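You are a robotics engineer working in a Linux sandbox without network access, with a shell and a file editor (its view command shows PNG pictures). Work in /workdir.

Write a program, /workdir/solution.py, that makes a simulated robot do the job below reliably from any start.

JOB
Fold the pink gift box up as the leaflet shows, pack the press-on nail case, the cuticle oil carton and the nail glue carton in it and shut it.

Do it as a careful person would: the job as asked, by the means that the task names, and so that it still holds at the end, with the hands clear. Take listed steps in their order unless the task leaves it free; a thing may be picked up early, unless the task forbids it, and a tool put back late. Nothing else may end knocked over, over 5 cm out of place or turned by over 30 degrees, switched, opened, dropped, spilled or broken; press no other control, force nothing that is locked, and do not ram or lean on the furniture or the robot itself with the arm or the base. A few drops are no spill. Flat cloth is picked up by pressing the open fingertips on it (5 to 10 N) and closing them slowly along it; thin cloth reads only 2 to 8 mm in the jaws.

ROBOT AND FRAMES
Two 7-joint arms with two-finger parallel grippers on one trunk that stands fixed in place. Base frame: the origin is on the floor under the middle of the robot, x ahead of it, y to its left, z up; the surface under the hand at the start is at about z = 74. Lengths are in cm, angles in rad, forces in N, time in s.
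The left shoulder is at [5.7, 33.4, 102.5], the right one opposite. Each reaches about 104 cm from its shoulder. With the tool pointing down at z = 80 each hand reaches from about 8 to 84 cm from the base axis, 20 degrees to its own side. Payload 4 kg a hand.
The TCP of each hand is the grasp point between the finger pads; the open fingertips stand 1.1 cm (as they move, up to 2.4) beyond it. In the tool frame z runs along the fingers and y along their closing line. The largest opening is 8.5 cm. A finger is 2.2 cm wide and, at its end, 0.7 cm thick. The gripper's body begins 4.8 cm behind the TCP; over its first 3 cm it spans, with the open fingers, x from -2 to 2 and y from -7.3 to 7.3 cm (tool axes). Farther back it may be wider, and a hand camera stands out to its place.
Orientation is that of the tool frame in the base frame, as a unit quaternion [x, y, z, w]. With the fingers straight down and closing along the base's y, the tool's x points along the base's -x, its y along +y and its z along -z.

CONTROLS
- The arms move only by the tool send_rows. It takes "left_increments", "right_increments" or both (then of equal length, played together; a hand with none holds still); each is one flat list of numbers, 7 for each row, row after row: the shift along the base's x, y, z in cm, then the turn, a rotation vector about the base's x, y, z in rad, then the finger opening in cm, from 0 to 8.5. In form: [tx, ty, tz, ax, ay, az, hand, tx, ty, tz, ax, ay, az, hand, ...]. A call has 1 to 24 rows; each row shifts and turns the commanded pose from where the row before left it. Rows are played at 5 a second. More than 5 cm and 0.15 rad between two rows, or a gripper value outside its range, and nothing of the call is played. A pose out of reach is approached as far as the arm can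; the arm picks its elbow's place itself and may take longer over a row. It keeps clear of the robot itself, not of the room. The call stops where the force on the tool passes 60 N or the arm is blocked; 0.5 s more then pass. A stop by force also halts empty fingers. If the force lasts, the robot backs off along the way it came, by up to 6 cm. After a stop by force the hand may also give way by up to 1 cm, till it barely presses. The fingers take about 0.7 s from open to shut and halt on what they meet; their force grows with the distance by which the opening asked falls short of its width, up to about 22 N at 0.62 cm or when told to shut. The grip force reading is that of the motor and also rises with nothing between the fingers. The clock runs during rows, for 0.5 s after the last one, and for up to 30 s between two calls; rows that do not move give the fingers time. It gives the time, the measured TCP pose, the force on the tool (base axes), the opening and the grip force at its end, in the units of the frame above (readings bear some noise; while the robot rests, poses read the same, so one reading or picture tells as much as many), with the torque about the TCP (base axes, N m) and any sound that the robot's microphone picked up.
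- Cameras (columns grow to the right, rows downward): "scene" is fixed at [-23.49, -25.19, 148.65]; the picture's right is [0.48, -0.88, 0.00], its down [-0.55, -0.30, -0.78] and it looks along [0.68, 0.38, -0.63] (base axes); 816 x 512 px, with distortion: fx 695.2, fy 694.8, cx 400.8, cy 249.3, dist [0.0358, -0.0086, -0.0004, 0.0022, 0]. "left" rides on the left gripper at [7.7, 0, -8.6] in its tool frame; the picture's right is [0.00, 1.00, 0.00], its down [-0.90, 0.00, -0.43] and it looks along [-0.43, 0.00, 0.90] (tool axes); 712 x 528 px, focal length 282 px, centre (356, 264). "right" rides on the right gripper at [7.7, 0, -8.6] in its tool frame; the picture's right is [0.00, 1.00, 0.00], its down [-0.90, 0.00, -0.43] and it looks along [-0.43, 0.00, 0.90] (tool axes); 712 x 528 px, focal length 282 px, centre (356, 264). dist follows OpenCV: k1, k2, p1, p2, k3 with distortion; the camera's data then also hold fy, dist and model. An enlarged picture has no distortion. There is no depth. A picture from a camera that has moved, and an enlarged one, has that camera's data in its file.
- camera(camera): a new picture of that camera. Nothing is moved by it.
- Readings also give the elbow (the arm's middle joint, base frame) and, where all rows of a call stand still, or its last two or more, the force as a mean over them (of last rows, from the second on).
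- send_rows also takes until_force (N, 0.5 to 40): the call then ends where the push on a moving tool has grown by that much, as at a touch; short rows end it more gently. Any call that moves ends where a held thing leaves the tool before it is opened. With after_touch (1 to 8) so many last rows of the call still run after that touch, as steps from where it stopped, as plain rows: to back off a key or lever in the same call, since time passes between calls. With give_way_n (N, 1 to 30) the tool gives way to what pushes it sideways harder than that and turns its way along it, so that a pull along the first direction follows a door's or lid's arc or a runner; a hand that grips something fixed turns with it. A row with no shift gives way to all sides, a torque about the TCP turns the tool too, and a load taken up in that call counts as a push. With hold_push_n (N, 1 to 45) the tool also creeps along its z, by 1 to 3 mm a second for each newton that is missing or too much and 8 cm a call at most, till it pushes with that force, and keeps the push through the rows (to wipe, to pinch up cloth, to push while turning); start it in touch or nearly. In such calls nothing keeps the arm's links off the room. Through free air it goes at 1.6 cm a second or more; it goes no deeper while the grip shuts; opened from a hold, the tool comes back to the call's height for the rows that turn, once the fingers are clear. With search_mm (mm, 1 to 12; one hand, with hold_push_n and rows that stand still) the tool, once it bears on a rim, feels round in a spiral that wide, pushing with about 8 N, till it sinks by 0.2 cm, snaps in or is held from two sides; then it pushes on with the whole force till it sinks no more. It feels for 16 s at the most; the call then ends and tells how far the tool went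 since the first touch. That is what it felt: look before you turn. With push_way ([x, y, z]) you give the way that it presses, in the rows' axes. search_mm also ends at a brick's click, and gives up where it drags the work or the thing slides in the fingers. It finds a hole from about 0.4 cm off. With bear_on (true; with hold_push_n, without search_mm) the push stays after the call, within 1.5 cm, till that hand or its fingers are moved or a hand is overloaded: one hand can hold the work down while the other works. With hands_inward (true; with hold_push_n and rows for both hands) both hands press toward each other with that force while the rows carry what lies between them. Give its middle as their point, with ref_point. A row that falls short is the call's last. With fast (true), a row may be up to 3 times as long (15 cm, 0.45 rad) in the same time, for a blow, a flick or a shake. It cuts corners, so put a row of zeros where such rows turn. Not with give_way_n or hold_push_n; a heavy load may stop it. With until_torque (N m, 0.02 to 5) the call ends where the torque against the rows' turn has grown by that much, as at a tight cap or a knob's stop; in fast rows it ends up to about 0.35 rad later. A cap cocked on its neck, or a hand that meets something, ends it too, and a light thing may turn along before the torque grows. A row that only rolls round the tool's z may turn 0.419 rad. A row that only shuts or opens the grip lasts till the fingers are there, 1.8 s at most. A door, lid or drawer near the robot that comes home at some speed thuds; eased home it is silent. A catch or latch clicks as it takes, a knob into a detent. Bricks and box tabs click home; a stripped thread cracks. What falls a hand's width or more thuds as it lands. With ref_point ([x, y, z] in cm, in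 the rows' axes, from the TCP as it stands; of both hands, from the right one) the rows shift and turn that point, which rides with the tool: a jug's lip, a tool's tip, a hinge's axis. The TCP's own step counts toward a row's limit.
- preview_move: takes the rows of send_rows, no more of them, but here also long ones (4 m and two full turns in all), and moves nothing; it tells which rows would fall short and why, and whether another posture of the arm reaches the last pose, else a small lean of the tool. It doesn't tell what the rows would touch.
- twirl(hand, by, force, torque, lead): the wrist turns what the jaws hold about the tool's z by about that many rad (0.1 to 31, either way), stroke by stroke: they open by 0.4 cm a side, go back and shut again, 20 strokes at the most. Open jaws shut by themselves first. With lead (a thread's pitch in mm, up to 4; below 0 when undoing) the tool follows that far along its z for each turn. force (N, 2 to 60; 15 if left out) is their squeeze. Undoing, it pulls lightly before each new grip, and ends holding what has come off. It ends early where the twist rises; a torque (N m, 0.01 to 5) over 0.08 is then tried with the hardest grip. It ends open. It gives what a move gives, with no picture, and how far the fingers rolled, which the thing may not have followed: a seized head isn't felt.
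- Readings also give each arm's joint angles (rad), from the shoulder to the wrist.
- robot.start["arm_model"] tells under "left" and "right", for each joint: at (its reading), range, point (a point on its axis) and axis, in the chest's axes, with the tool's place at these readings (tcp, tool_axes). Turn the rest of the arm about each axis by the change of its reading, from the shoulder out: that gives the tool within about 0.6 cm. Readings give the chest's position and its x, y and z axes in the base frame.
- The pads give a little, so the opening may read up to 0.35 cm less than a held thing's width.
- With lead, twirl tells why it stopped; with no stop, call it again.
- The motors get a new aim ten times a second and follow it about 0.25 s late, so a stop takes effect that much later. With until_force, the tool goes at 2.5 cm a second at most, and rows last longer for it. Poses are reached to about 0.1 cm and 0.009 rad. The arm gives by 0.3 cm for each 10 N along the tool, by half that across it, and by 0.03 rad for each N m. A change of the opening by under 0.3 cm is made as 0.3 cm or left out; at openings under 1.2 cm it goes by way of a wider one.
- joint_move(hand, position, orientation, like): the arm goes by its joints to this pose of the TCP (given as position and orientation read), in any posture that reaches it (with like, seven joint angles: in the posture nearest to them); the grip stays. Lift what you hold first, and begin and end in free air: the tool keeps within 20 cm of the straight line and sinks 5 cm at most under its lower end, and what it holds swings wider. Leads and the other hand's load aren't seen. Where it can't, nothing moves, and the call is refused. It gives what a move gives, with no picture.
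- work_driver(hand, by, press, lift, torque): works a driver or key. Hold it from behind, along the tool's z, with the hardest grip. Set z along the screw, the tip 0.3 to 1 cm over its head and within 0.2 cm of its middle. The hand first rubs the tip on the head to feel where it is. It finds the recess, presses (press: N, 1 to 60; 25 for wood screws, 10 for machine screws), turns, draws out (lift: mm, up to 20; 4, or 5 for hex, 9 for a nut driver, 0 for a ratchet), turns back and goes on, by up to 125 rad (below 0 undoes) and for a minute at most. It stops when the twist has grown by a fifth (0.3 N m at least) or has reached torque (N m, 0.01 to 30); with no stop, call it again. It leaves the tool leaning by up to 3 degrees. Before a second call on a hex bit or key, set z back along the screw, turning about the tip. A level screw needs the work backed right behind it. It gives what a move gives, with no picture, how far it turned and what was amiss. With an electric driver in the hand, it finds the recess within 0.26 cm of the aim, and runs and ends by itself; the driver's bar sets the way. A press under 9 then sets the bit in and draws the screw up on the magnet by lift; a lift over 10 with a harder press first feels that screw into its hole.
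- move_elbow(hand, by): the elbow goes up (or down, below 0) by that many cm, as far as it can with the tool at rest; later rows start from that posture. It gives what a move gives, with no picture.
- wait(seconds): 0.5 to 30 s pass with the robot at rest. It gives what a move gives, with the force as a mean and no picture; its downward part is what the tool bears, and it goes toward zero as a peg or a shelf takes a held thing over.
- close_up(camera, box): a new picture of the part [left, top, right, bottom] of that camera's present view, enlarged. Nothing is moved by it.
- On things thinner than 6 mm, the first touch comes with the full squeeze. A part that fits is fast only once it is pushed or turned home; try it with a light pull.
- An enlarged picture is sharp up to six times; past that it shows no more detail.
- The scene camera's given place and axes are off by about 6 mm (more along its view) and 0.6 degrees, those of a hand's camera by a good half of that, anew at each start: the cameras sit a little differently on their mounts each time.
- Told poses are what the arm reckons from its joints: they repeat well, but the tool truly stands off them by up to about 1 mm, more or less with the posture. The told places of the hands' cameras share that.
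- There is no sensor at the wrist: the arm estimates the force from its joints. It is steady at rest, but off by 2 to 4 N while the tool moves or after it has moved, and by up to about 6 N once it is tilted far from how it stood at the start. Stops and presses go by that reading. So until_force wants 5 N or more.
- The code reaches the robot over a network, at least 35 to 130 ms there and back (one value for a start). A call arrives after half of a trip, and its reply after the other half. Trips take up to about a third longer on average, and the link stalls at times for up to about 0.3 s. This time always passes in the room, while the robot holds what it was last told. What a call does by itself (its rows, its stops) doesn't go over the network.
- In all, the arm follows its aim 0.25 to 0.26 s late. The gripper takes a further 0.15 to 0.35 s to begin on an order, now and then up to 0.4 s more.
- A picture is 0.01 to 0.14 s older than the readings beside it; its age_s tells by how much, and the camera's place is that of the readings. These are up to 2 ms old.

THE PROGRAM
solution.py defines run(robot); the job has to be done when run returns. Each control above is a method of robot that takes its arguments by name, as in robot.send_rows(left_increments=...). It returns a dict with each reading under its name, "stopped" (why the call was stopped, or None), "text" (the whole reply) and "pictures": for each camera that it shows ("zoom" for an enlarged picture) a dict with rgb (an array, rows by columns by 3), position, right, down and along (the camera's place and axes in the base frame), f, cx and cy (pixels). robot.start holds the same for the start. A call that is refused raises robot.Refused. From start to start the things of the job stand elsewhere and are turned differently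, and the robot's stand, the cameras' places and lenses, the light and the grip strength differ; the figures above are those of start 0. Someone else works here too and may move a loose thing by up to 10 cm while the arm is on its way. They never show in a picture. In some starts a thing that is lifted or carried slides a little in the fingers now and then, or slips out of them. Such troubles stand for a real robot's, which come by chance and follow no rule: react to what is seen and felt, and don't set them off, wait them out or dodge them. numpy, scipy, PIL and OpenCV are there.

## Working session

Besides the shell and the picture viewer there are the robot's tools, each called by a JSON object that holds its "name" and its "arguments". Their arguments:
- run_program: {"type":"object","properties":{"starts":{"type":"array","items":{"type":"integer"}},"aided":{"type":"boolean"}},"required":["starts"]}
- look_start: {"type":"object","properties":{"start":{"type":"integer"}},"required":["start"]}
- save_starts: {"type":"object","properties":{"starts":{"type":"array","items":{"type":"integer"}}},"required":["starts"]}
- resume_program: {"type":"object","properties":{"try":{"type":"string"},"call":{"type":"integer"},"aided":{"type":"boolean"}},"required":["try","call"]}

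Start 0 reads:
t: 0.0
left_position: [46.73, 27.81, 101.23]
left_orientation: [-0.001, 1.0, 0.0, 0.001]
left_wrist_force: [0.0, 0.0, 0.0]
left_moment: [0.0, 0.0, 0.0]
left_grip_width: 8.53
left_grip_force: 0.0
left_joint angles: [-0.665, 0.574, -1.271, 1.618, 0.559, 1.368, 2.464]
left_elbow: [23.0, 47.62, 138.1]
right_position: [52.32, -14.55, 100.11]
right_orientation: [-0.001, 1.0, -0.001, 0.0]
right_wrist_force: [0.0, 0.0, 0.0]
right_moment: [0.0, 0.0, 0.0]
right_grip_width: 8.53
right_grip_force: 0.0
right_joint angles: [0.019, 0.562, -0.616, 1.347, 0.323, 1.332, 2.505]
right_elbow: [28.09, -33.2, 138.29]
chest position: [-0.0, 0.0, 102.49]
chest axes: [[1.0, 0.0004, 0.0], [-0.0004, 1.0, 0.0], [0.0, 0.0, 1.0]]
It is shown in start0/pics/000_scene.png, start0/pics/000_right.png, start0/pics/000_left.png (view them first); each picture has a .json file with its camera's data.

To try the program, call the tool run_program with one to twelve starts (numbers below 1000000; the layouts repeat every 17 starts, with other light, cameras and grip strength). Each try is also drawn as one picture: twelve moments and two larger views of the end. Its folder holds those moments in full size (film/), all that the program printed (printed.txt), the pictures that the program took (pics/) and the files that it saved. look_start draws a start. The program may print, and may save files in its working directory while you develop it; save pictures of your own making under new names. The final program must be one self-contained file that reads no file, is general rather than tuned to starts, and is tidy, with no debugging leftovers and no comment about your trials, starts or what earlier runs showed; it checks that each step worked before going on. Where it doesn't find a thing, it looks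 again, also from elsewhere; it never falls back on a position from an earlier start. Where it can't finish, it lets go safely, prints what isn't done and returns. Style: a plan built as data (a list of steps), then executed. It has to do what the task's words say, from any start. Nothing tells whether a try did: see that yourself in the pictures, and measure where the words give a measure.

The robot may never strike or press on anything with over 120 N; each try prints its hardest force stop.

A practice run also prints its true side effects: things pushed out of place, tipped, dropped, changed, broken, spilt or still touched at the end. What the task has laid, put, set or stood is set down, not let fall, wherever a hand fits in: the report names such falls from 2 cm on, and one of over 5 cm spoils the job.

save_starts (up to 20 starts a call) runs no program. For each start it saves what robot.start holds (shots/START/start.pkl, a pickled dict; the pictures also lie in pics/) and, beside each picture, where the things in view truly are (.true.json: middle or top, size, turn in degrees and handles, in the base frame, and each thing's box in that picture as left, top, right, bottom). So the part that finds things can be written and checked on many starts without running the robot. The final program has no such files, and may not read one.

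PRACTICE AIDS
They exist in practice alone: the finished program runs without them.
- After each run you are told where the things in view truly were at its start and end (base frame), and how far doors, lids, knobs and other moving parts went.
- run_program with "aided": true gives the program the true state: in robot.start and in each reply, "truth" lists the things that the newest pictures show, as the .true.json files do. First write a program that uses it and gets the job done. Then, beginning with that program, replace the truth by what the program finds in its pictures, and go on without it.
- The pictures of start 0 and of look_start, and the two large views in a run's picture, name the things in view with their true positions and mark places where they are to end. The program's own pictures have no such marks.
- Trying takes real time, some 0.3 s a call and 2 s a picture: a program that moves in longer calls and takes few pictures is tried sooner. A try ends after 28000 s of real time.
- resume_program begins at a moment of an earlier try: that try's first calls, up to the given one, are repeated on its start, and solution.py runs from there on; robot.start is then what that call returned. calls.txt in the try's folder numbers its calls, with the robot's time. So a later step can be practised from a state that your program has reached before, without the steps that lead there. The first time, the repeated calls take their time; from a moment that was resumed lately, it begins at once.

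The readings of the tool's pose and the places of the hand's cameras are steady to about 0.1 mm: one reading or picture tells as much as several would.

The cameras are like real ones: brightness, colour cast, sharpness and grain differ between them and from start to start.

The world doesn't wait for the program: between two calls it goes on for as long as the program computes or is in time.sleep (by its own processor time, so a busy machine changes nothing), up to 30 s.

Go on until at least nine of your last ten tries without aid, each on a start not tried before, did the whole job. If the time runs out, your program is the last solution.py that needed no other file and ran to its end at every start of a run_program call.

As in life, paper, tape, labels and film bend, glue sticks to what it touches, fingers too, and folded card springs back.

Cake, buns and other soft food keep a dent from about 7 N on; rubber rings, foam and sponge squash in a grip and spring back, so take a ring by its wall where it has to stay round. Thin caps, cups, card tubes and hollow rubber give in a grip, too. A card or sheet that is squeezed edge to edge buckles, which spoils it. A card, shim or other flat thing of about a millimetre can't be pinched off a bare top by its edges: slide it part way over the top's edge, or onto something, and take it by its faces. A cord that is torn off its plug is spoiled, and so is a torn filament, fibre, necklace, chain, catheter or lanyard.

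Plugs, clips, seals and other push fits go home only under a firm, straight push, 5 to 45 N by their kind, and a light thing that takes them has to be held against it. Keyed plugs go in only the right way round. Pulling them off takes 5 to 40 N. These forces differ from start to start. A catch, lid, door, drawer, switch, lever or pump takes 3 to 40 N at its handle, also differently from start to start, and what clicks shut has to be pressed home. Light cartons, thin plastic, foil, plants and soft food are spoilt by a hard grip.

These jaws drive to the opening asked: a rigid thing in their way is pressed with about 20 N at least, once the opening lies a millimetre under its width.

```bash
cd /workdir; ls -laR . | head -50; cat start0/pics/*.json
```

```text
.:
total 16
drwxr-xr-x  4 agent agent 4096 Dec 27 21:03 .
drwxr-xr-x 22 root  root  4096 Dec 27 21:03 ..
drwxr-xr-x  2 agent agent 4096 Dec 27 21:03 pics
drwxr-xr-x  3 agent agent 4096 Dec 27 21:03 start0

./pics:
total 8
drwxr-xr-x 2 agent agent 4096 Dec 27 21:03 .
drwxr-xr-x 4 agent agent 4096 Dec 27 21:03 ..

./start0:
total 12
drwxr-xr-x 3 agent agent 4096 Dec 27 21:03 .
drwxr-xr-x 4 agent agent 4096 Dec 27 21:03 ..
drwxr-xr-x 2 agent agent 4096 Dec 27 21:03 pics

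./start0/pics:
total 1536
drwxr-xr-x 2 agent agent   4096 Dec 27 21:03 .
drwxr-xr-x 3 agent agent   4096 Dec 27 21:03 ..
-rw-r--r-- 1 agent agent    194 Jan  1  1970 000_left.json
-rw-r--r-- 1 agent agent 431932 Jan  1  1970 000_left.png
-rw-r--r-- 1 agent agent    196 Jan  1  1970 000_right.json
-rw-r--r-- 1 agent agent 510264 Jan  1  1970 000_right.png
-rw-r--r-- 1 agent agent    277 Jan  1  1970 000_scene.json
-rw-r--r-- 1 agent agent 605774 Jan  1  1970 000_scene.png
{"position": [38.95, 27.73, 109.84], "right": [-0.0015, 1.0, -0.0007], "down": [0.9024, 0.0017, 0.4308], "along": [0.4308, 0.0001, -0.9024], "f": 282.1, "cx": 356.0, "cy": 264.0, "age_s": 0.029}{"position": [44.59, -14.62, 108.69], "right": [-0.0011, 1.0, -0.0012], "down": [0.9029, 0.0015, 0.4297], "along": [0.4297, -0.0007, -0.9029], "f": 282.1, "cx": 356.0, "cy": 264.0, "age_s": 0.032}{"position": [-23.49, -25.19, 148.65], "right": [0.4813, -0.8766, 0.0], "down": [-0.5493, -0.3016, -0.7793], "along": [0.6831, 0.3751, -0.6266], "f": 695.2, "cx": 400.8, "cy": 249.3, "fy": 694.8, "dist": [0.0358, -0.0086, -0.0004, 0.0022, 0], "model": "radial", "age_s": 0.104}
```

View /workdir/start0/pics/000_scene.png

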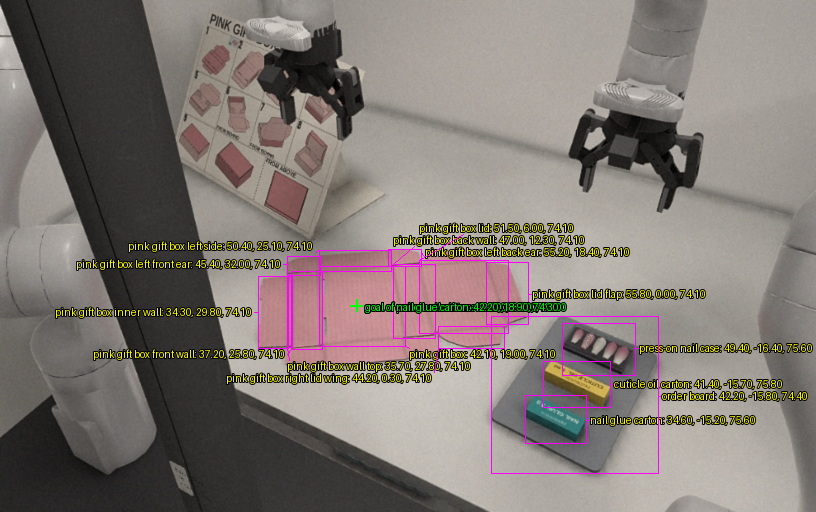

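View /workdir/start0/pics/000_right.png

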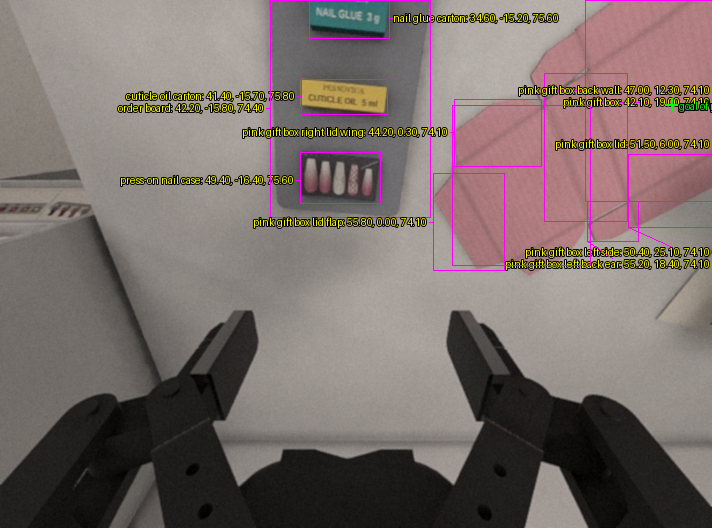

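View /workdir/start0/pics/000_left.png

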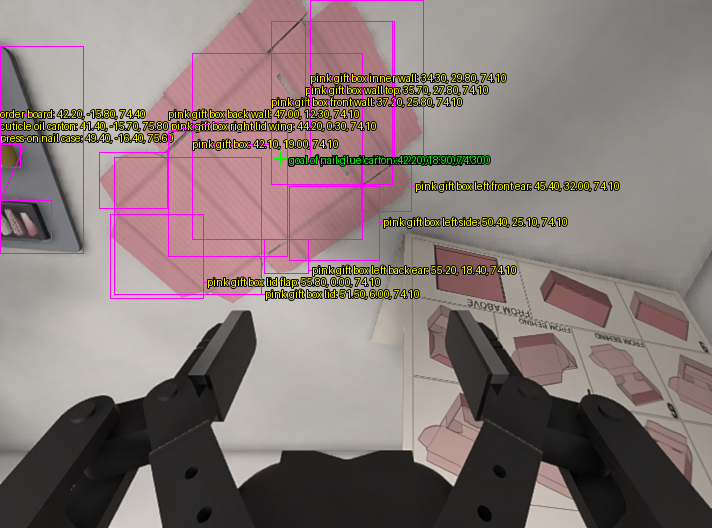

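{"name": "save_starts", "arguments": {"starts": [0,1,2,3,4,5,6,7,8,9,10,11,12,13,14,15,16]}}

```text
shots/0: start.pkl, pics/000_scene.true.json, pics/000_right.true.json, pics/000_left.true.json
shots/1: start.pkl, pics/000_scene.true.json, pics/000_right.true.json, pics/000_left.true.json
shots/2: start.pkl, pics/000_scene.true.json, pics/000_right.true.json, pics/000_left.true.json
shots/3: start.pkl, pics/000_scene.true.json, pics/000_right.true.json, pics/000_left.true.json
shots/4: start.pkl, pics/000_scene.true.json, pics/000_right.true.json, pics/000_left.true.json
shots/5: start.pkl, pics/000_scene.true.json, pics/000_right.true.json, pics/000_left.true.json
shots/6: start.pkl, pics/000_scene.true.json, pics/000_right.true.json, pics/000_left.true.json
shots/7: start.pkl, pics/000_scene.true.json, pics/000_right.true.json, pics/000_left.true.json
shots/8: start.pkl, pics/000_scene.true.json, pics/000_right.true.json, pics/000_left.true.json
shots/9: start.pkl, pics/000_scene.true.json, pics/000_right.true.json, pics/000_left.true.json
shots/10: start.pkl, pics/000_scene.true.json, pics/000_right.true.json, pics/000_left.true.json
shots/11: start.pkl, pics/000_scene.true.json, pics/000_right.true.json, pics/000_left.true.json
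shots/12: start.pkl, pics/000_scene.true.json, pics/000_right.true.json, pics/000_left.true.json
shots/13: start.pkl, pics/000_scene.true.json, pics/000_right.true.json, pics/000_left.true.json
shots/14: start.pkl, pics/000_scene.true.json, pics/000_right.true.json, pics/000_left.true.json
shots/15: start.pkl, pics/000_scene.true.json, pics/000_right.true.json, pics/000_left.true.json
shots/16: start.pkl, pics/000_scene.true.json, pics/000_right.true.json, pics/000_left.true.json
```

```bash
cd /workdir; nproc; free -g; python3 -c "import cv2, scipy, numpy; print(cv2.__version__, scipy.__version__, numpy.__version__)"; python3 --version; pip list 2>/dev/null | head -60
```

```text
2
               total        used        free      shared  buff/cache   available
Mem:               3           0           3           0           0           3
Swap:              0           0           0
4.12.0 1.16.1 2.3.5
Python 3.13.15
```

```bash
cd /workdir; ls shots/0 shots/0/pics; cat shots/0/pics/000_scene.true.json; echo; cat shots/0/pics/000_left.true.json; python3 -c "
import pickle
s=pickle.load(open('shots/0/start.pkl','rb'))
for k,v in s.items():
    if k=='pictures':
        for c,p in v.items(): print(c,{a:(b if a!='rgb' else b.shape) for a,b in p.items()})
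    else: print(k,':',v)
"
```

```text
shots/0:
pics
start.pkl

shots/0/pics:
000_left.json
000_left.png
000_left.true.json
000_right.json
000_right.png
000_right.true.json
000_scene.json
000_scene.png
000_scene.true.json
{"time_s": 0.0, "things": [{"name": "pink gift box", "centre": [42.1, 19.0, 74.1], "size": [16.3, 12.3, 0.3], "yaw": -144.0, "tilt": 0, "foot_top_z": [74.0, 74.3], "box": [319, 266, 405, 346]}, {"name": "press-on nail case", "centre": [49.4, -16.4, 75.6], "size": [4.8, 8.8, 1.7], "yaw": 175.0, "tilt": 0, "foot_top_z": [74.8, 76.5], "box": [562, 323, 635, 375]}, {"name": "pink gift box inside", "top": [42.2, 18.9, 74.3], "size": [13.6, 8.6], "yaw": -144.0}, {"name": "cuticle oil carton", "centre": [41.4, -15.7, 75.8], "size": [8.4, 2.2, 2.0], "yaw": 85.0, "tilt": 0, "foot_top_z": [74.8, 76.8], "box": [543, 361, 610, 407]}, {"name": "nail glue carton", "centre": [34.6, -15.2, 75.6], "size": [7.0, 2.8, 1.7], "yaw": 85.0, "tilt": 0, "foot_top_z": [74.8, 76.5], "box": [525, 395, 586, 443]}, {"name": "pink gift box left front ear", "centre": [45.4, 32.0, 74.1], "handles": [[43.5, 33.2, 74.1]], "moves": "turns", "axis": [0.81, 0.59, 0.0], "pivot": [47.1, 29.8, 74.1], "now": -0.0, "shut_open": [90.0, 0.0], "box": [287, 256, 320, 275]}, {"name": "pink gift box left side", "centre": [50.4, 25.1, 74.1], "moves": "turns", "axis": [0.59, -0.81, 0.0], "pivot": [48.7, 23.8, 74.1], "now": 0.0, "shut_open": [90.0, 0.0], "box": [319, 250, 391, 271]}, {"name": "order board", "centre": [42.2, -15.8, 74.4], "size": [15.0, 23.0, 0.8], "yaw": 85.0, "tilt": 0, "foot_top_z": [74.0, 74.8], "box": [491, 316, 658, 473]}, {"name": "pink gift box front wall", "centre": [37.2, 25.8, 74.1], "moves": "turns", "axis": [0.81, 0.59, 0.0], "pivot": [38.5, 24.0, 74.1], "now": -0.0, "shut_open":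 [90.0, 0.0], "box": [291, 271, 322, 349]}, {"name": "pink gift box wall top", "centre": [35.7, 27.8, 74.1], "moves": "turns", "axis": [0.81, 0.59, 0.0], "pivot": [35.9, 27.5, 74.1], "now": -0.0, "shut_open": [90.0, 0.0], "box": [287, 276, 292, 347]}, {"name": "pink gift box inner wall", "centre": [34.3, 29.8, 74.1], "handles": [[33.5, 30.8, 74.1]], "moves": "turns", "axis": [0.81, 0.59, 0.0], "pivot": [35.5, 28.1, 74.1], "now": -0.0, "shut_open": [90.0, 0.0], "box": [258, 276, 288, 348]}, {"name": "pink gift box left back ear", "centre": [55.2, 18.4, 74.1], "handles": [[55.6, 16.4, 74.1]], "moves": "turns", "axis": [-0.81, -0.59, 0.0], "pivot": [53.9, 20.4, 74.1], "now": 0.0, "shut_open": [90.0, 0.0], "box": [388, 249, 421, 266]}, {"name": "pink gift box lid flap", "centre": [55.8, 0.0, 74.1], "handles": [[56.4, -0.8, 74.1]], "moves": "turns", "axis": [-0.81, -0.59, 0.0], "pivot": [54.8, 1.4, 74.1], "now": 0.0, "shut_open": [90.0, 0.0], "box": [486, 262, 528, 324]}, {"name": "pink gift box right lid wing", "centre": [44.2, 0.3, 74.1], "handles": [[43.8, -1.1, 74.1]], "moves": "turns", "axis": [-0.59, 0.81, 0.0], "pivot": [45.3, 1.4, 74.1], "now": 0.0, "shut_open": [90.0, 0.0], "box": [438, 326, 504, 348]}, {"name": "pink gift box back wall", "centre": [47.0, 12.3, 74.1], "moves": "turns", "axis": [-0.81, -0.59, 0.0], "pivot": [45.7, 14.0, 74.1], "now": -0.0, "shut_open": [90.0, 0.0], "box": [393, 264, 435, 338]}, {"name": "pink gift box lid", "centre": [51.5, 6.0, 74.1], "moves": "turns", "axis": [-0.81, -0.59, 0.0], "pivot": [48.2, 10.6, 74.1], "now": -0.0, "shut_open": [90.0, 0.0], "box": [419, 260, 508, 333]}]}
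{"time_s": 0.0, "things": [{"name": "pink gift box", "centre": [42.1, 19.0, 74.1], "size": [16.3, 12.3, 0.3], "yaw": -144.0, "tilt": 0, "foot_top_z": [74.0, 74.3], "box": [192, 53, 362, 239]}, {"name": "press-on nail case", "centre": [49.4, -16.4, 75.6], "size": [4.8, 8.8, 1.7], "yaw": 175.0, "tilt": 0, "foot_top_z": [74.8, 76.5], "box": [0, 200, 51, 243]}, {"name": "pink gift box inside", "top": [42.2, 18.9, 74.3], "size": [13.6, 8.6], "yaw": -144.0}, {"name": "cuticle oil carton", "centre": [41.4, -15.7, 75.8], "size": [8.4, 2.2, 2.0], "yaw": 85.0, "tilt": 0, "foot_top_z": [74.8, 76.8], "box": [0, 144, 20, 167]}, {"name": "nail glue carton", "centre": [34.6, -15.2, 75.6], "size": [7.0, 2.8, 1.7], "yaw": 85.0, "tilt": 0, "foot_top_z": [74.8, 76.5]}, {"name": "pink gift box left front ear", "centre": [45.4, 32.0, 74.1], "handles": [[43.5, 33.2, 74.1]], "moves": "turns", "axis": [0.81, 0.59, 0.0], "pivot": [47.1, 29.8, 74.1], "now": -0.0, "shut_open": [90.0, 0.0], "box": [361, 160, 411, 211]}, {"name": "pink gift box left side", "centre": [50.4, 25.1, 74.1], "moves": "turns", "axis": [0.59, -0.81, 0.0], "pivot": [48.7, 23.8, 74.1], "now": 0.0, "shut_open": [90.0, 0.0], "box": [289, 186, 379, 260]}, {"name": "order board", "centre": [42.2, -15.8, 74.4], "size": [15.0, 23.0, 0.8], "yaw": 85.0, "tilt": 0, "foot_top_z": [74.0, 74.8], "box": [0, 46, 83, 253]}, {"name": "pink gift box front wall", "centre": [37.2, 25.8, 74.1], "moves": "turns", "axis": [0.81, 0.59, 0.0], "pivot": [38.5, 24.0, 74.1], "now": -0.0, "shut_open": [90.0, 0.0], "box": [271, 21, 392, 184]}, {"name": "pink gift box wall top", "centre": [35.7, 27.8, 74.1], "moves": "turns", "axis": [0.81, 0.59, 0.0], "pivot": [35.9, 27.5, 74.1], "now": -0.0, "shut_open": [90.0, 0.0], "box": [305, 21, 394, 160]}, {"name":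 "pink gift box inner wall", "centre": [34.3, 29.8, 74.1], "handles": [[33.5, 30.8, 74.1]], "moves": "turns", "axis": [0.81, 0.59, 0.0], "pivot": [35.5, 28.1, 74.1], "now": -0.0, "shut_open": [90.0, 0.0], "box": [310, 0, 423, 157]}, {"name": "pink gift box left back ear", "centre": [55.2, 18.4, 74.1], "handles": [[55.6, 16.4, 74.1]], "moves": "turns", "axis": [-0.81, -0.59, 0.0], "pivot": [53.9, 20.4, 74.1], "now": 0.0, "shut_open": [90.0, 0.0], "box": [264, 239, 308, 273]}, {"name": "pink gift box lid flap", "centre": [55.8, 0.0, 74.1], "handles": [[56.4, -0.8, 74.1]], "moves": "turns", "axis": [-0.81, -0.59, 0.0], "pivot": [54.8, 1.4, 74.1], "now": 0.0, "shut_open": [90.0, 0.0], "box": [110, 214, 203, 298]}, {"name": "pink gift box right lid wing", "centre": [44.2, 0.3, 74.1], "handles": [[43.8, -1.1, 74.1]], "moves": "turns", "axis": [-0.59, 0.81, 0.0], "pivot": [45.3, 1.4, 74.1], "now": 0.0, "shut_open": [90.0, 0.0], "box": [99, 152, 167, 208]}, {"name": "pink gift box back wall", "centre": [47.0, 12.3, 74.1], "moves": "turns", "axis": [-0.81, -0.59, 0.0], "pivot": [45.7, 14.0, 74.1], "now": -0.0, "shut_open": [90.0, 0.0], "box": [168, 131, 287, 256]}, {"name": "pink gift box lid", "centre": [51.5, 6.0, 74.1], "moves": "turns", "axis": [-0.81, -0.59, 0.0], "pivot": [48.2, 10.6, 74.1], "now": -0.0, "shut_open": [90.0, 0.0], "box": [114, 157, 261, 294]}]}stopped : None
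text : t: 0.0
left_position: [46.73, 27.81, 101.23]
left_orientation: [-0.001, 1.0, 0.0, 0.001]
left_wrist_force: [0.0, 0.0, 0.0]
left_moment: [0.0, 0.0, 0.0]
left_grip_width: 8.53
left_grip_force: 0.0
left_joint angles: [-0.665, 0.574, -1.271, 1.618, 0.559, 1.368, 2.464]
left_elbow: [23.0, 47.62, 138.1]
right_position: [52.32, -14.55, 100.11]
right_orientation: [-0.001, 1.0, -0.001, 0.0]
right_wrist_force: [0.0, 0.0, 0.0]
right_moment: [0.0, 0.0, 0.0]
right_grip_width: 8.53
right_grip_force: 0.0
right_joint angles: [0.019, 0.562, -0.616, 1.347, 0.323, 1.332, 2.505]
right_elbow: [28.09, -33.2, 138.29]
chest position: [-0.0, 0.0, 102.49]
chest axes: [[1.0, 0.0004, 0.0], [-0.0004, 1.0, 0.0], [0.0, 0.0, 1.0]]
t : 0.0
left_position : [46.73, 27.81, 101.23]
left_orientation : [-0.001, 1.0, 0.0, 0.001]
left_wrist_force : [0.0, 0.0, 0.0]
left_moment : [0.0, 0.0, 0.0]
left_grip_width : 8.53
left_grip_force : 0.0
left_joint angles : [-0.665, 0.574, -1.271, 1.618, 0.559, 1.368, 2.464]
left_elbow : [23.0, 47.62, 138.1]
right_position : [52.32, -14.55, 100.11]
right_orientation : [-0.001, 1.0, -0.001, 0.0]
right_wrist_force : [0.0, 0.0, 0.0]
right_moment : [0.0, 0.0, 0.0]
right_grip_width : 8.53
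right_grip_force : 0.0
right_joint angles : [0.019, 0.562, -0.616, 1.347, 0.323, 1.332, 2.505]
right_elbow : [28.09, -33.2, 138.29]
chest position : [-0.0, 0.0, 102.49]
chest axes : [[1.0, 0.0004, 0.0], [-0.0004, 1.0, 0.0], [0.0, 0.0, 1.0]]
scene {'position': array([-23.49, -25.19, 148.65]), 'right': array([ 0.4813, -0.8766,  0.    ]), 'down': array([-0.5493, -0.3016, -0.7793]), 'along': array([ 0.6831,  0.3751, -0.6266]), 'f': 695.2, 'cx': 400.8, 'cy': 249.3, 'fy': 694.8, 'dist': array([ 0.0358, -0.0086, -0.0004,  0.0022,  0.    ]), 'model': 'radial', 'age_s': 0.104, 'rgb': (512, 816, 3)}
right {'position': array([ 44.59, -14.62, 108.69]), 'right': array([-0.0011,  1.    , -0.0012]), 'down': array([0.9029, 0.0015, 0.4297]), 'along': array([ 4.297e-01, -7.000e-04, -9.029e-01]), 'f': 282.1, 'cx': 356.0, 'cy': 264.0, 'age_s': 0.032, 'rgb': (528, 712, 3)}
left {'position': array([ 38.95,  27.73, 109.84]), 'right': array([-1.5e-03,  1.0e+00, -7.0e-04]), 'down': array([0.9024, 0.0017, 0.4308]), 'along': array([ 4.308e-01,  1.000e-04, -9.024e-01]), 'f': 282.1, 'cx': 356.0, 'cy': 264.0, 'age_s': 0.029, 'rgb': (528, 712, 3)}
arm_model : {'left': {'at': [-0.66567, 0.57439, -1.27043, 1.61757, 0.55868, 1.36816, 2.4644], 'range': [[-3.05433, 3.05433], [-2.19911, 2.19911], [-3.05433, 3.05433], [0.03491, 2.53073], [-3.05433, 3.05433], [-2.04204, 2.04204], [-3.05433, 3.05433]], 'point': [[6.0, 33.0, -12.84], [5.67, 33.42, 0.0], [14.27, 40.98, 17.66], [22.97, 47.58, 35.65], [38.62, 34.34, 31.82], [46.7, 27.83, 29.7], [46.72, 27.81, 12.96]], 'axis': [[0.0, 0.0, -1.0], [-0.6176, 0.7865, 0.0], [0.4274, 0.3356, 0.8395], [0.448, 0.7279, -0.5191], [0.7644, -0.613, -0.1999], [0.6256, 0.7801, 0.0004], [0.0013, -0.0006, -1.0]], 'slides': [False, False, False, False, False, False, False], 'tcp':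 [46.73, 27.8, -1.25], 'tool_axes': [[-1.0, -0.0012, -0.0013], [-0.0012, 1.0, -0.0006], [0.0013, -0.0006, -1.0]]}, 'right': {'at': [0.01868, 0.5613, -0.61558, 1.34809, 0.32306, 1.33238, 2.50507], 'range': [[-3.05433, 3.05433], [-2.19911, 2.19911], [-3.05433, 3.05433], [0.03491, 2.53073], [-3.05433, 3.05433], [-2.04204, 2.04204], [-3.05433, 3.05433]], 'point': [[6.0, -33.0, -12.84], [6.01, -33.54, 0.0], [17.22, -33.97, 17.81], [28.09, -33.24, 35.82], [44.05, -20.69, 31.08], [52.31, -14.55, 28.57], [52.31, -14.56, 11.82]], 'axis': [[0.0, 0.0, 1.0], [-0.0186, 0.9998, 0.0], [-0.5322, -0.0099, -0.8466], [-0.504, 0.8072, 0.3073], [-0.781, -0.5778, 0.2369], [-0.595, 0.8038, -0.0012], [-0.0002, 0.0013, 1.0]], 'slides': [False, False, False, False, False, False, False], 'tcp': [52.31, -14.58, -2.38], 'tool_axes': [[-1.0, -0.0007, -0.0002], [-0.0007, 1.0, -0.0013], [0.0002, -0.0013, -1.0]]}}
```

```bash
cd /workdir; python3 -c "
from PIL import Image
W=Image.new('RGB',(612*3,384*3))
for i in range(9):
    W.paste(Image.open(f'shots/{i}/pics/000_scene.png').resize((612,384)),((i%3)*612,(i//3)*384))
W.save('pics/all0.png')
W=Image.new('RGB',(612*3,384*3))
for i in range(8):
    W.paste(Image.open(f'shots/{i+9}/pics/000_scene.png').resize((612,384)),((i%3)*612,(i//3)*384))
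W.save('pics/all1.png')
"
```

```text
(no output)
```

View /workdir/pics/all0.png

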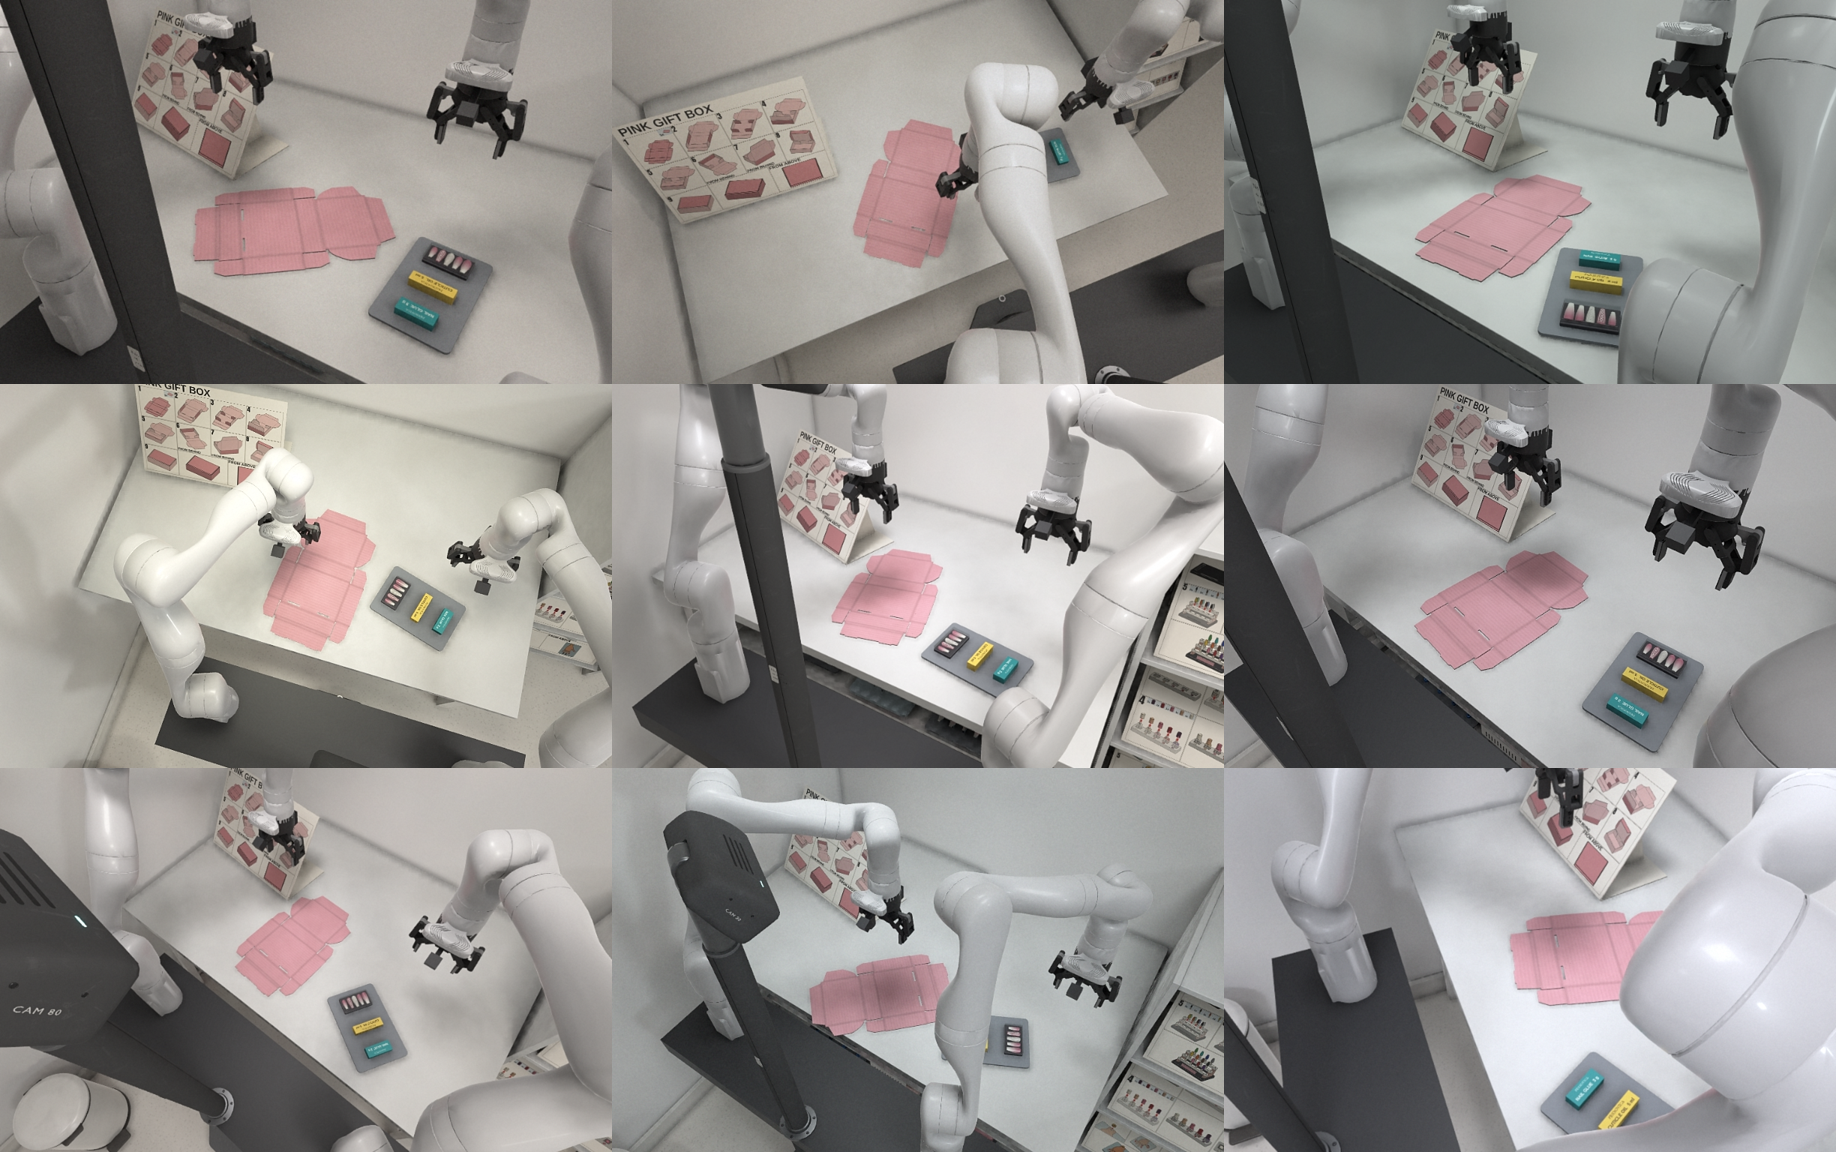

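View /workdir/pics/all1.png

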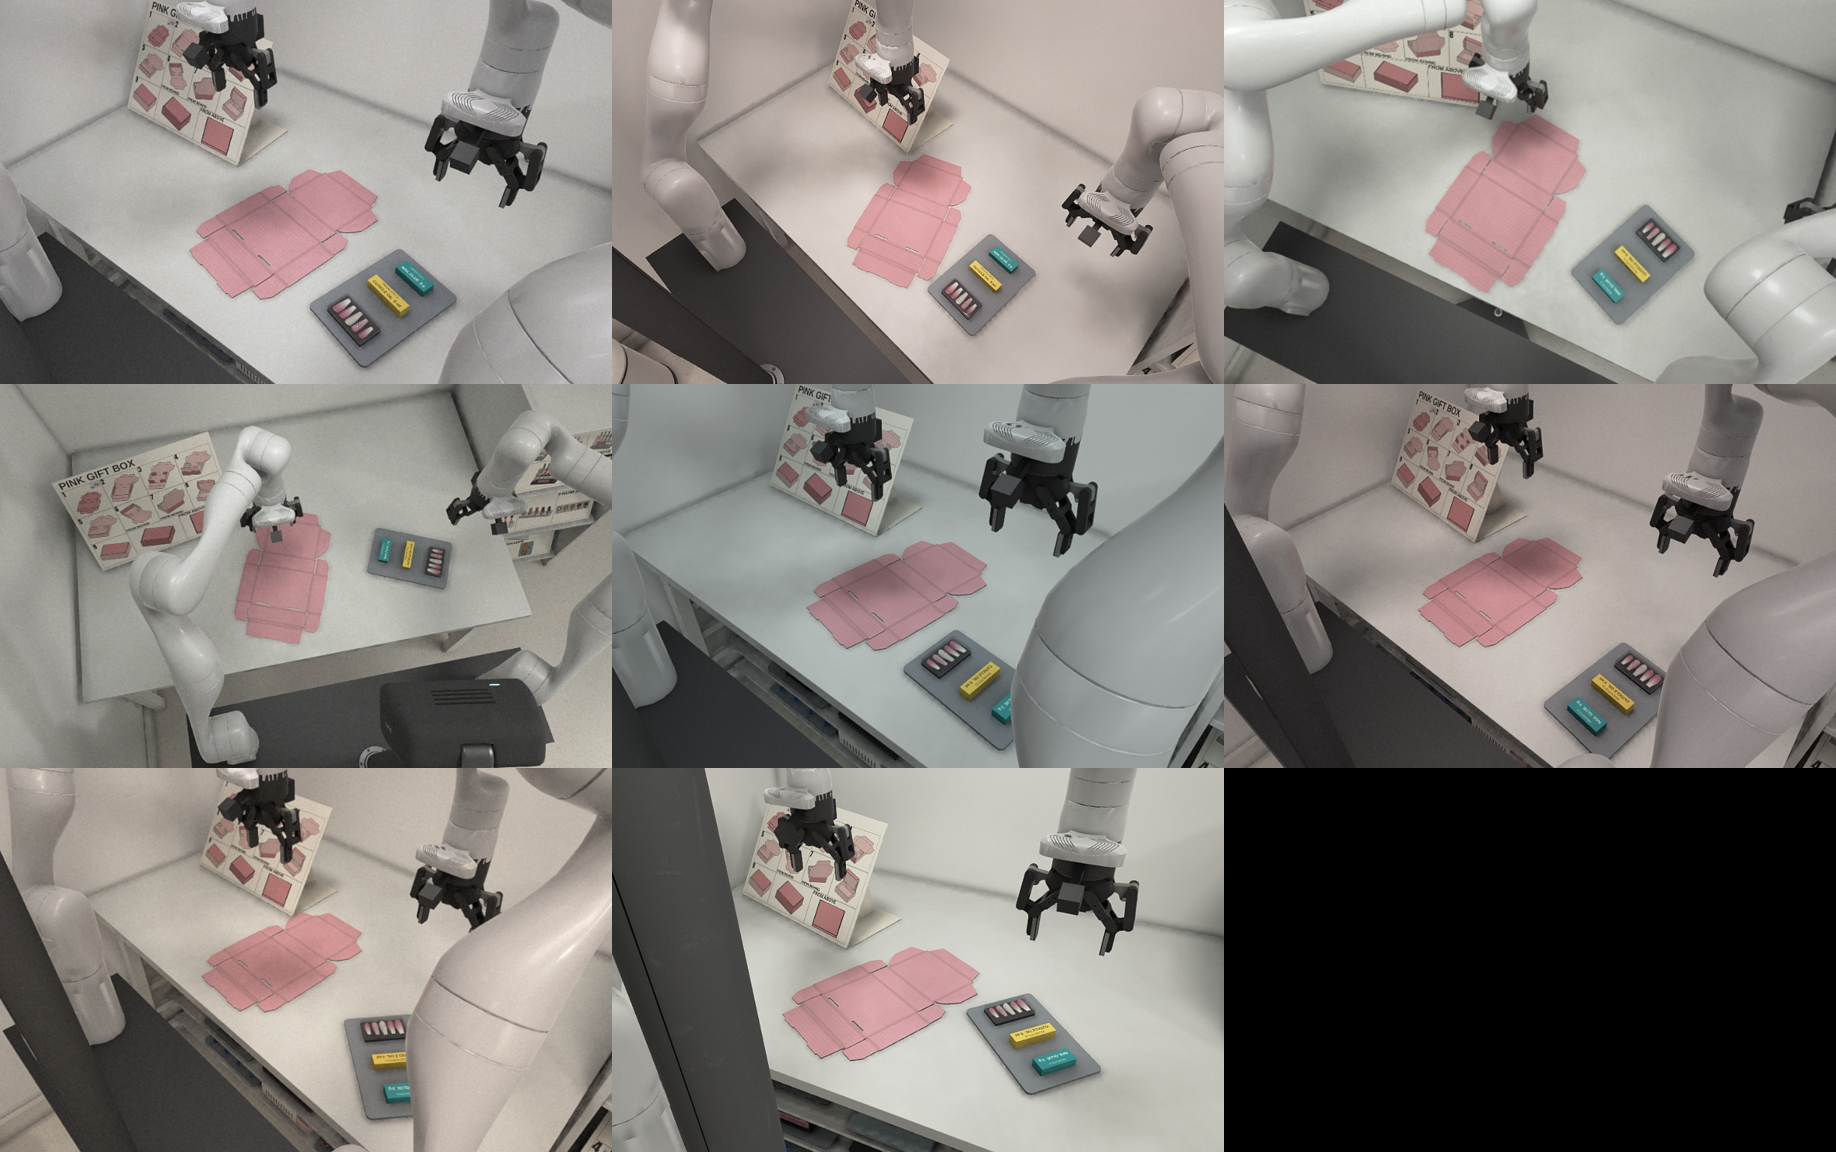

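```bash
cd /workdir; python3 -c "
import json,pickle
for i in range(17):
    d={}
    for c in ['scene','left','right']:
        for t in json.load(open(f'shots/{i}/pics/000_{c}.true.json'))['things']: d[t['name']]=t
    s=pickle.load(open(f'shots/{i}/start.pkl','rb'))
    print(i, s['left_position'], s['right_position'], s['pictures']['scene']['position'])
    for n,t in d.items():
        if 'size' in t: print('    ',n,t.get('centre',t.get('top')),t['size'],t['yaw'])
"
```

```text
0 [46.73, 27.81, 101.23] [52.32, -14.55, 100.11] [-23.49 -25.19 148.65]
     pink gift box [42.1, 19.0, 74.1] [16.3, 12.3, 0.3] -144.0
     press-on nail case [49.4, -16.4, 75.6] [4.8, 8.8, 1.7] 175.0
     pink gift box inside [42.2, 18.9, 74.3] [13.6, 8.6] -144.0
     cuticle oil carton [41.4, -15.7, 75.8] [8.4, 2.2, 2.0] 85.0
     nail glue carton [34.6, -15.2, 75.6] [7.0, 2.8, 1.7] 85.0
     order board [42.2, -15.8, 74.4] [15.0, 23.0, 0.8] 85.0
1 [41.9, 18.89, 108.25] [52.27, -14.91, 97.42] [ 20.61  40.48 183.27]
     pink gift box [52.4, 28.2, 74.1] [16.3, 12.3, 0.3] -127.0
     press-on nail case [52.6, -1.2, 75.6] [4.8, 8.8, 1.7] -96.0
     pink gift box inside [52.5, 28.1, 74.3] [13.6, 8.6] -127.0
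     cuticle oil carton [51.7, -9.2, 75.8] [8.4, 2.2, 2.0] 174.0
     nail glue carton [50.9, -15.9, 75.6] [7.0, 2.8, 1.7] 174.0
     order board [51.8, -8.4, 74.4] [15.0, 23.0, 0.8] 174.0
2 [54.92, 30.26, 98.29] [52.6, -13.69, 100.22] [-24.45 -40.85 129.39]
     pink gift box [41.5, 17.7, 74.1] [16.3, 12.3, 0.3] -85.0
     press-on nail case [29.7, -11.3, 75.6] [4.8, 8.8, 1.7] 25.0
     pink gift box inside [41.6, 17.7, 74.3] [13.6, 8.6] -85.0
     cuticle oil carton [36.9, -7.9, 75.8] [8.4, 2.2, 2.0] -65.0
     nail glue carton [43.1, -4.9, 75.6] [7.0, 2.8, 1.7] -65.0
     order board [36.2, -8.2, 74.4] [15.0, 23.0, 0.8] -65.0
     gift box leaflet [73.0, 54.7, 87.3] [42.0, 19.3, 26.5] -99.0
3 [47.61, 26.08, 99.88] [51.38, -17.63, 101.92] [  4.24  10.63 217.36]
     pink gift box [42.5, 17.4, 74.1] [16.3, 12.3, 0.3] -95.0
     press-on nail case [48.3, -4.4, 75.6] [4.8, 8.8, 1.7] -107.0
     pink gift box inside [42.7, 17.4, 74.3] [13.6, 8.6] -95.0
     cuticle oil carton [46.0, -12.1, 75.8] [8.4, 2.2, 2.0] 163.0
     nail glue carton [44.0, -18.6, 75.6] [7.0, 2.8, 1.7] 163.0
     order board [46.2, -11.3, 74.4] [15.0, 23.0, 0.8] 163.0
4 [49.51, 22.14, 99.93] [49.57, -22.41, 103.58] [-42.61 -42.6  165.13]
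     pink gift box [48.6, 17.8, 74.1] [16.3, 12.3, 0.3] -75.0
     press-on nail case [42.1, -5.2, 75.6] [4.8, 8.8, 1.7] -97.0
     pink gift box inside [48.8, 17.8, 74.3] [13.6, 8.6] -75.0
     cuticle oil carton [41.1, -13.1, 75.8] [8.4, 2.2, 2.0] 173.0
     nail glue carton [40.3, -19.9, 75.6] [7.0, 2.8, 1.7] 173.0
5 [51.04, 18.69, 99.71] [41.85, -19.09, 107.92] [-11.15 -34.03 151.49]
     pink gift box [39.1, 18.7, 74.1] [16.3, 12.3, 0.3] -98.0
     press-on nail case [51.3, -16.8, 75.6] [4.8, 8.8, 1.7] -176.0
     pink gift box inside [39.3, 18.7, 74.3] [13.6, 8.6] -98.0
     cuticle oil carton [43.3, -17.3, 75.8] [8.4, 2.2, 2.0] 94.0
     nail glue carton [36.5, -17.7, 75.6] [7.0, 2.8, 1.7] 94.0
     order board [44.1, -17.2, 74.4] [15.0, 23.0, 0.8] 94.0
6 [54.73, 26.73, 98.93] [48.98, -23.69, 102.03] [ -0.4  -24.34 171.57]
     pink gift box [41.2, 15.9, 74.1] [16.3, 12.3, 0.3] -95.0
     press-on nail case [39.8, -12.2, 75.6] [4.8, 8.8, 1.7] -122.0
     pink gift box inside [41.4, 15.9, 74.3] [13.6, 8.6] -95.0
     cuticle oil carton [35.6, -19.0, 75.8] [8.4, 2.2, 2.0] 148.0
     nail glue carton [32.0, -24.8, 75.6] [7.0, 2.8, 1.7] 148.0
     gift box leaflet [69.1, 48.2, 87.3] [42.0, 19.3, 26.5] -96.0
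     order board [36.0, -18.4, 74.4] [15.0, 23.0, 0.8] 148.0
7 [37.45, 3.2, 101.37] [45.26, -43.42, 102.52] [-31.66 -49.31 197.67]
     pink gift box [39.7, 1.9, 74.2] [16.3, 12.3, 0.3] 45.0
     press-on nail case [42.9, -33.1, 75.7] [4.8, 8.8, 1.7] 117.0
     pink gift box inside [39.6, 2.1, 74.3] [13.6, 8.6] 45.0
     cuticle oil carton [39.3, -26.0, 75.8] [8.4, 2.2, 2.0] 27.0
     nail glue carton [36.2, -20.0, 75.7] [7.0, 2.8, 1.7] 27.0
8 [46.38, 28.21, 108.26] [53.14, -11.15, 100.78] [ 13.68 -40.75 156.71]
     pink gift box [52.8, 23.2, 74.1] [16.3, 12.3, 0.3] -105.0
     press-on nail case [45.3, -18.6, 75.6] [4.8, 8.8, 1.7] 117.0
     pink gift box inside [53.0, 23.1, 74.3] [13.6, 8.6] -105.0
     cuticle oil carton [41.7, -11.4, 75.8] [8.4, 2.2, 2.0] 27.0
     nail glue carton [38.7, -5.3, 75.6] [7.0, 2.8, 1.7] 27.0
     order board [42.1, -12.1, 74.4] [15.0, 23.0, 0.8] 27.0
9 [43.91, 13.55, 105.89] [47.29, -26.81, 104.05] [ -8.02 -38.73 148.87]
     pink gift box [43.8, 7.9, 74.1] [16.3, 12.3, 0.3] -103.0
     press-on nail case [36.0, -16.7, 75.6] [4.8, 8.8, 1.7] -17.0
     pink gift box inside [43.9, 7.9, 74.3] [13.6, 8.6] -103.0
     cuticle oil carton [43.7, -19.1, 75.8] [8.4, 2.2, 2.0] -107.0
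     nail glue carton [50.2, -21.0, 75.6] [7.0, 2.8, 1.7] -107.0
     order board [42.9, -18.8, 74.4] [15.0, 23.0, 0.8] -107.0
10 [51.71, 16.72, 102.46] [55.55, -32.1, 99.18] [  3.82 -34.28 168.07]
     pink gift box [42.5, 5.5, 74.1] [16.3, 12.3, 0.3] -71.0
     press-on nail case [37.1, -17.9, 75.6] [4.8, 8.8, 1.7] -4.0
     pink gift box inside [42.6, 5.6, 74.3] [13.6, 8.6] -71.0
     cuticle oil carton [45.1, -18.5, 75.8] [8.4, 2.2, 2.0] -94.0
     nail glue carton [51.9, -19.0, 75.6] [7.0, 2.8, 1.7] -94.0
     order board [44.3, -18.4, 74.4] [15.0, 23.0, 0.8] -94.0
11 [53.74, 7.98, 97.63] [51.51, -50.03, 99.49] [ 13.91 -13.99 186.06]
     pink gift box [37.3, 3.8, 74.1] [16.3, 12.3, 0.3] -98.0
     press-on nail case [46.6, -30.1, 75.6] [4.8, 8.8, 1.7] 156.0
     pink gift box inside [37.5, 3.8, 74.3] [13.6, 8.6] -98.0
     cuticle oil carton [39.3, -26.8, 75.8] [8.4, 2.2, 2.0] 66.0
     nail glue carton [33.1, -24.0, 75.6] [7.0, 2.8, 1.7] 66.0
12 [52.21, 15.06, 103.5] [43.84, -32.0, 105.38] [ -3.61  18.26 215.89]
     pink gift box [45.9, 14.9, 74.1] [16.3, 12.3, 0.3] -111.0
     press-on nail case [44.9, -30.3, 75.6] [4.8, 8.8, 1.7] 66.0
     pink gift box inside [46.0, 14.8, 74.3] [13.6, 8.6] -111.0
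     cuticle oil carton [48.2, -23.0, 75.8] [8.4, 2.2, 2.0] -24.0
     nail glue carton [51.0, -16.8, 75.6] [7.0, 2.8, 1.7] -24.0
     order board [47.9, -23.8, 74.4] [15.0, 23.0, 0.8] -24.0
13 [49.74, 21.88, 99.14] [43.05, -16.21, 107.99] [ -8.68 -37.48 144.28]
     pink gift box [50.5, 16.4, 74.1] [16.3, 12.3, 0.3] -102.0
     press-on nail case [43.4, -4.7, 75.6] [4.8, 8.8, 1.7] -97.0
     pink gift box inside [50.7, 16.4, 74.3] [13.6, 8.6] -102.0
     cuticle oil carton [42.4, -12.6, 75.8] [8.4, 2.2, 2.0] 173.0
     nail glue carton [41.5, -19.4, 75.6] [7.0, 2.8, 1.7] 173.0
14 [51.46, 17.43, 104.01] [49.28, -22.82, 102.32] [-12.09 -40.18 149.71]
     pink gift box [43.3, 17.3, 74.1] [16.3, 12.3, 0.3] -96.0
     press-on nail case [44.7, -20.9, 75.6] [4.8, 8.8, 1.7] 171.0
     pink gift box inside [43.4, 17.3, 74.3] [13.6, 8.6] -96.0
     cuticle oil carton [36.8, -19.6, 75.8] [8.4, 2.2, 2.0] 81.0
     nail glue carton [30.1, -18.6, 75.6] [7.0, 2.8, 1.7] 81.0
     order board [37.6, -19.7, 74.4] [15.0, 23.0, 0.8] 81.0
15 [41.83, 19.14, 106.84] [52.51, -13.96, 100.22] [ -9.34 -41.39 146.49]
     pink gift box [44.6, 23.1, 74.1] [16.3, 12.3, 0.3] -93.0
     press-on nail case [45.9, -9.3, 75.6] [4.8, 8.8, 1.7] -129.0
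     pink gift box inside [44.8, 23.1, 74.3] [13.6, 8.6] -93.0
     cuticle oil carton [40.9, -15.5, 75.8] [8.4, 2.2, 2.0] 141.0
     nail glue carton [36.7, -20.8, 75.6] [7.0, 2.8, 1.7] 141.0
     order board [41.4, -14.9, 74.4] [15.0, 23.0, 0.8] 141.0
16 [55.76, 35.21, 100.01] [44.38, -12.35, 103.7] [-19.15 -17.33 141.61]
     pink gift box [52.1, 24.0, 74.1] [16.3, 12.3, 0.3] -118.0
     press-on nail case [60.0, -2.9, 75.6] [4.8, 8.8, 1.7] -134.0
     pink gift box inside [52.2, 23.9, 74.3] [13.6, 8.6] -118.0
     cuticle oil carton [54.4, -8.7, 75.8] [8.4, 2.2, 2.0] 136.0
     nail glue carton [49.7, -13.6, 75.6] [7.0, 2.8, 1.7] 136.0
     order board [55.0, -8.1, 74.4] [15.0, 23.0, 0.8] 136.0
```

```bash
cd /workdir; cat > solution.py <<'EOF'
import os
def run(robot):
    print(os.getcwd(), os.listdir('.'), os.path.exists('/workdir/shots'))
    print([a for a in dir(robot) if not a.startswith('_')])
    r=robot.close_up(camera='scene', box=[0,90,310,310])
    print(r['text'])
    for b in ([20,150,150,240],[120,110,270,210],[40,200,180,300],[150,170,300,270]):
        robot.close_up(camera='scene', box=b)
    robot.close_up(camera='scene', box=[300,150,500,370])
EOF
```

```text
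(no output)
```

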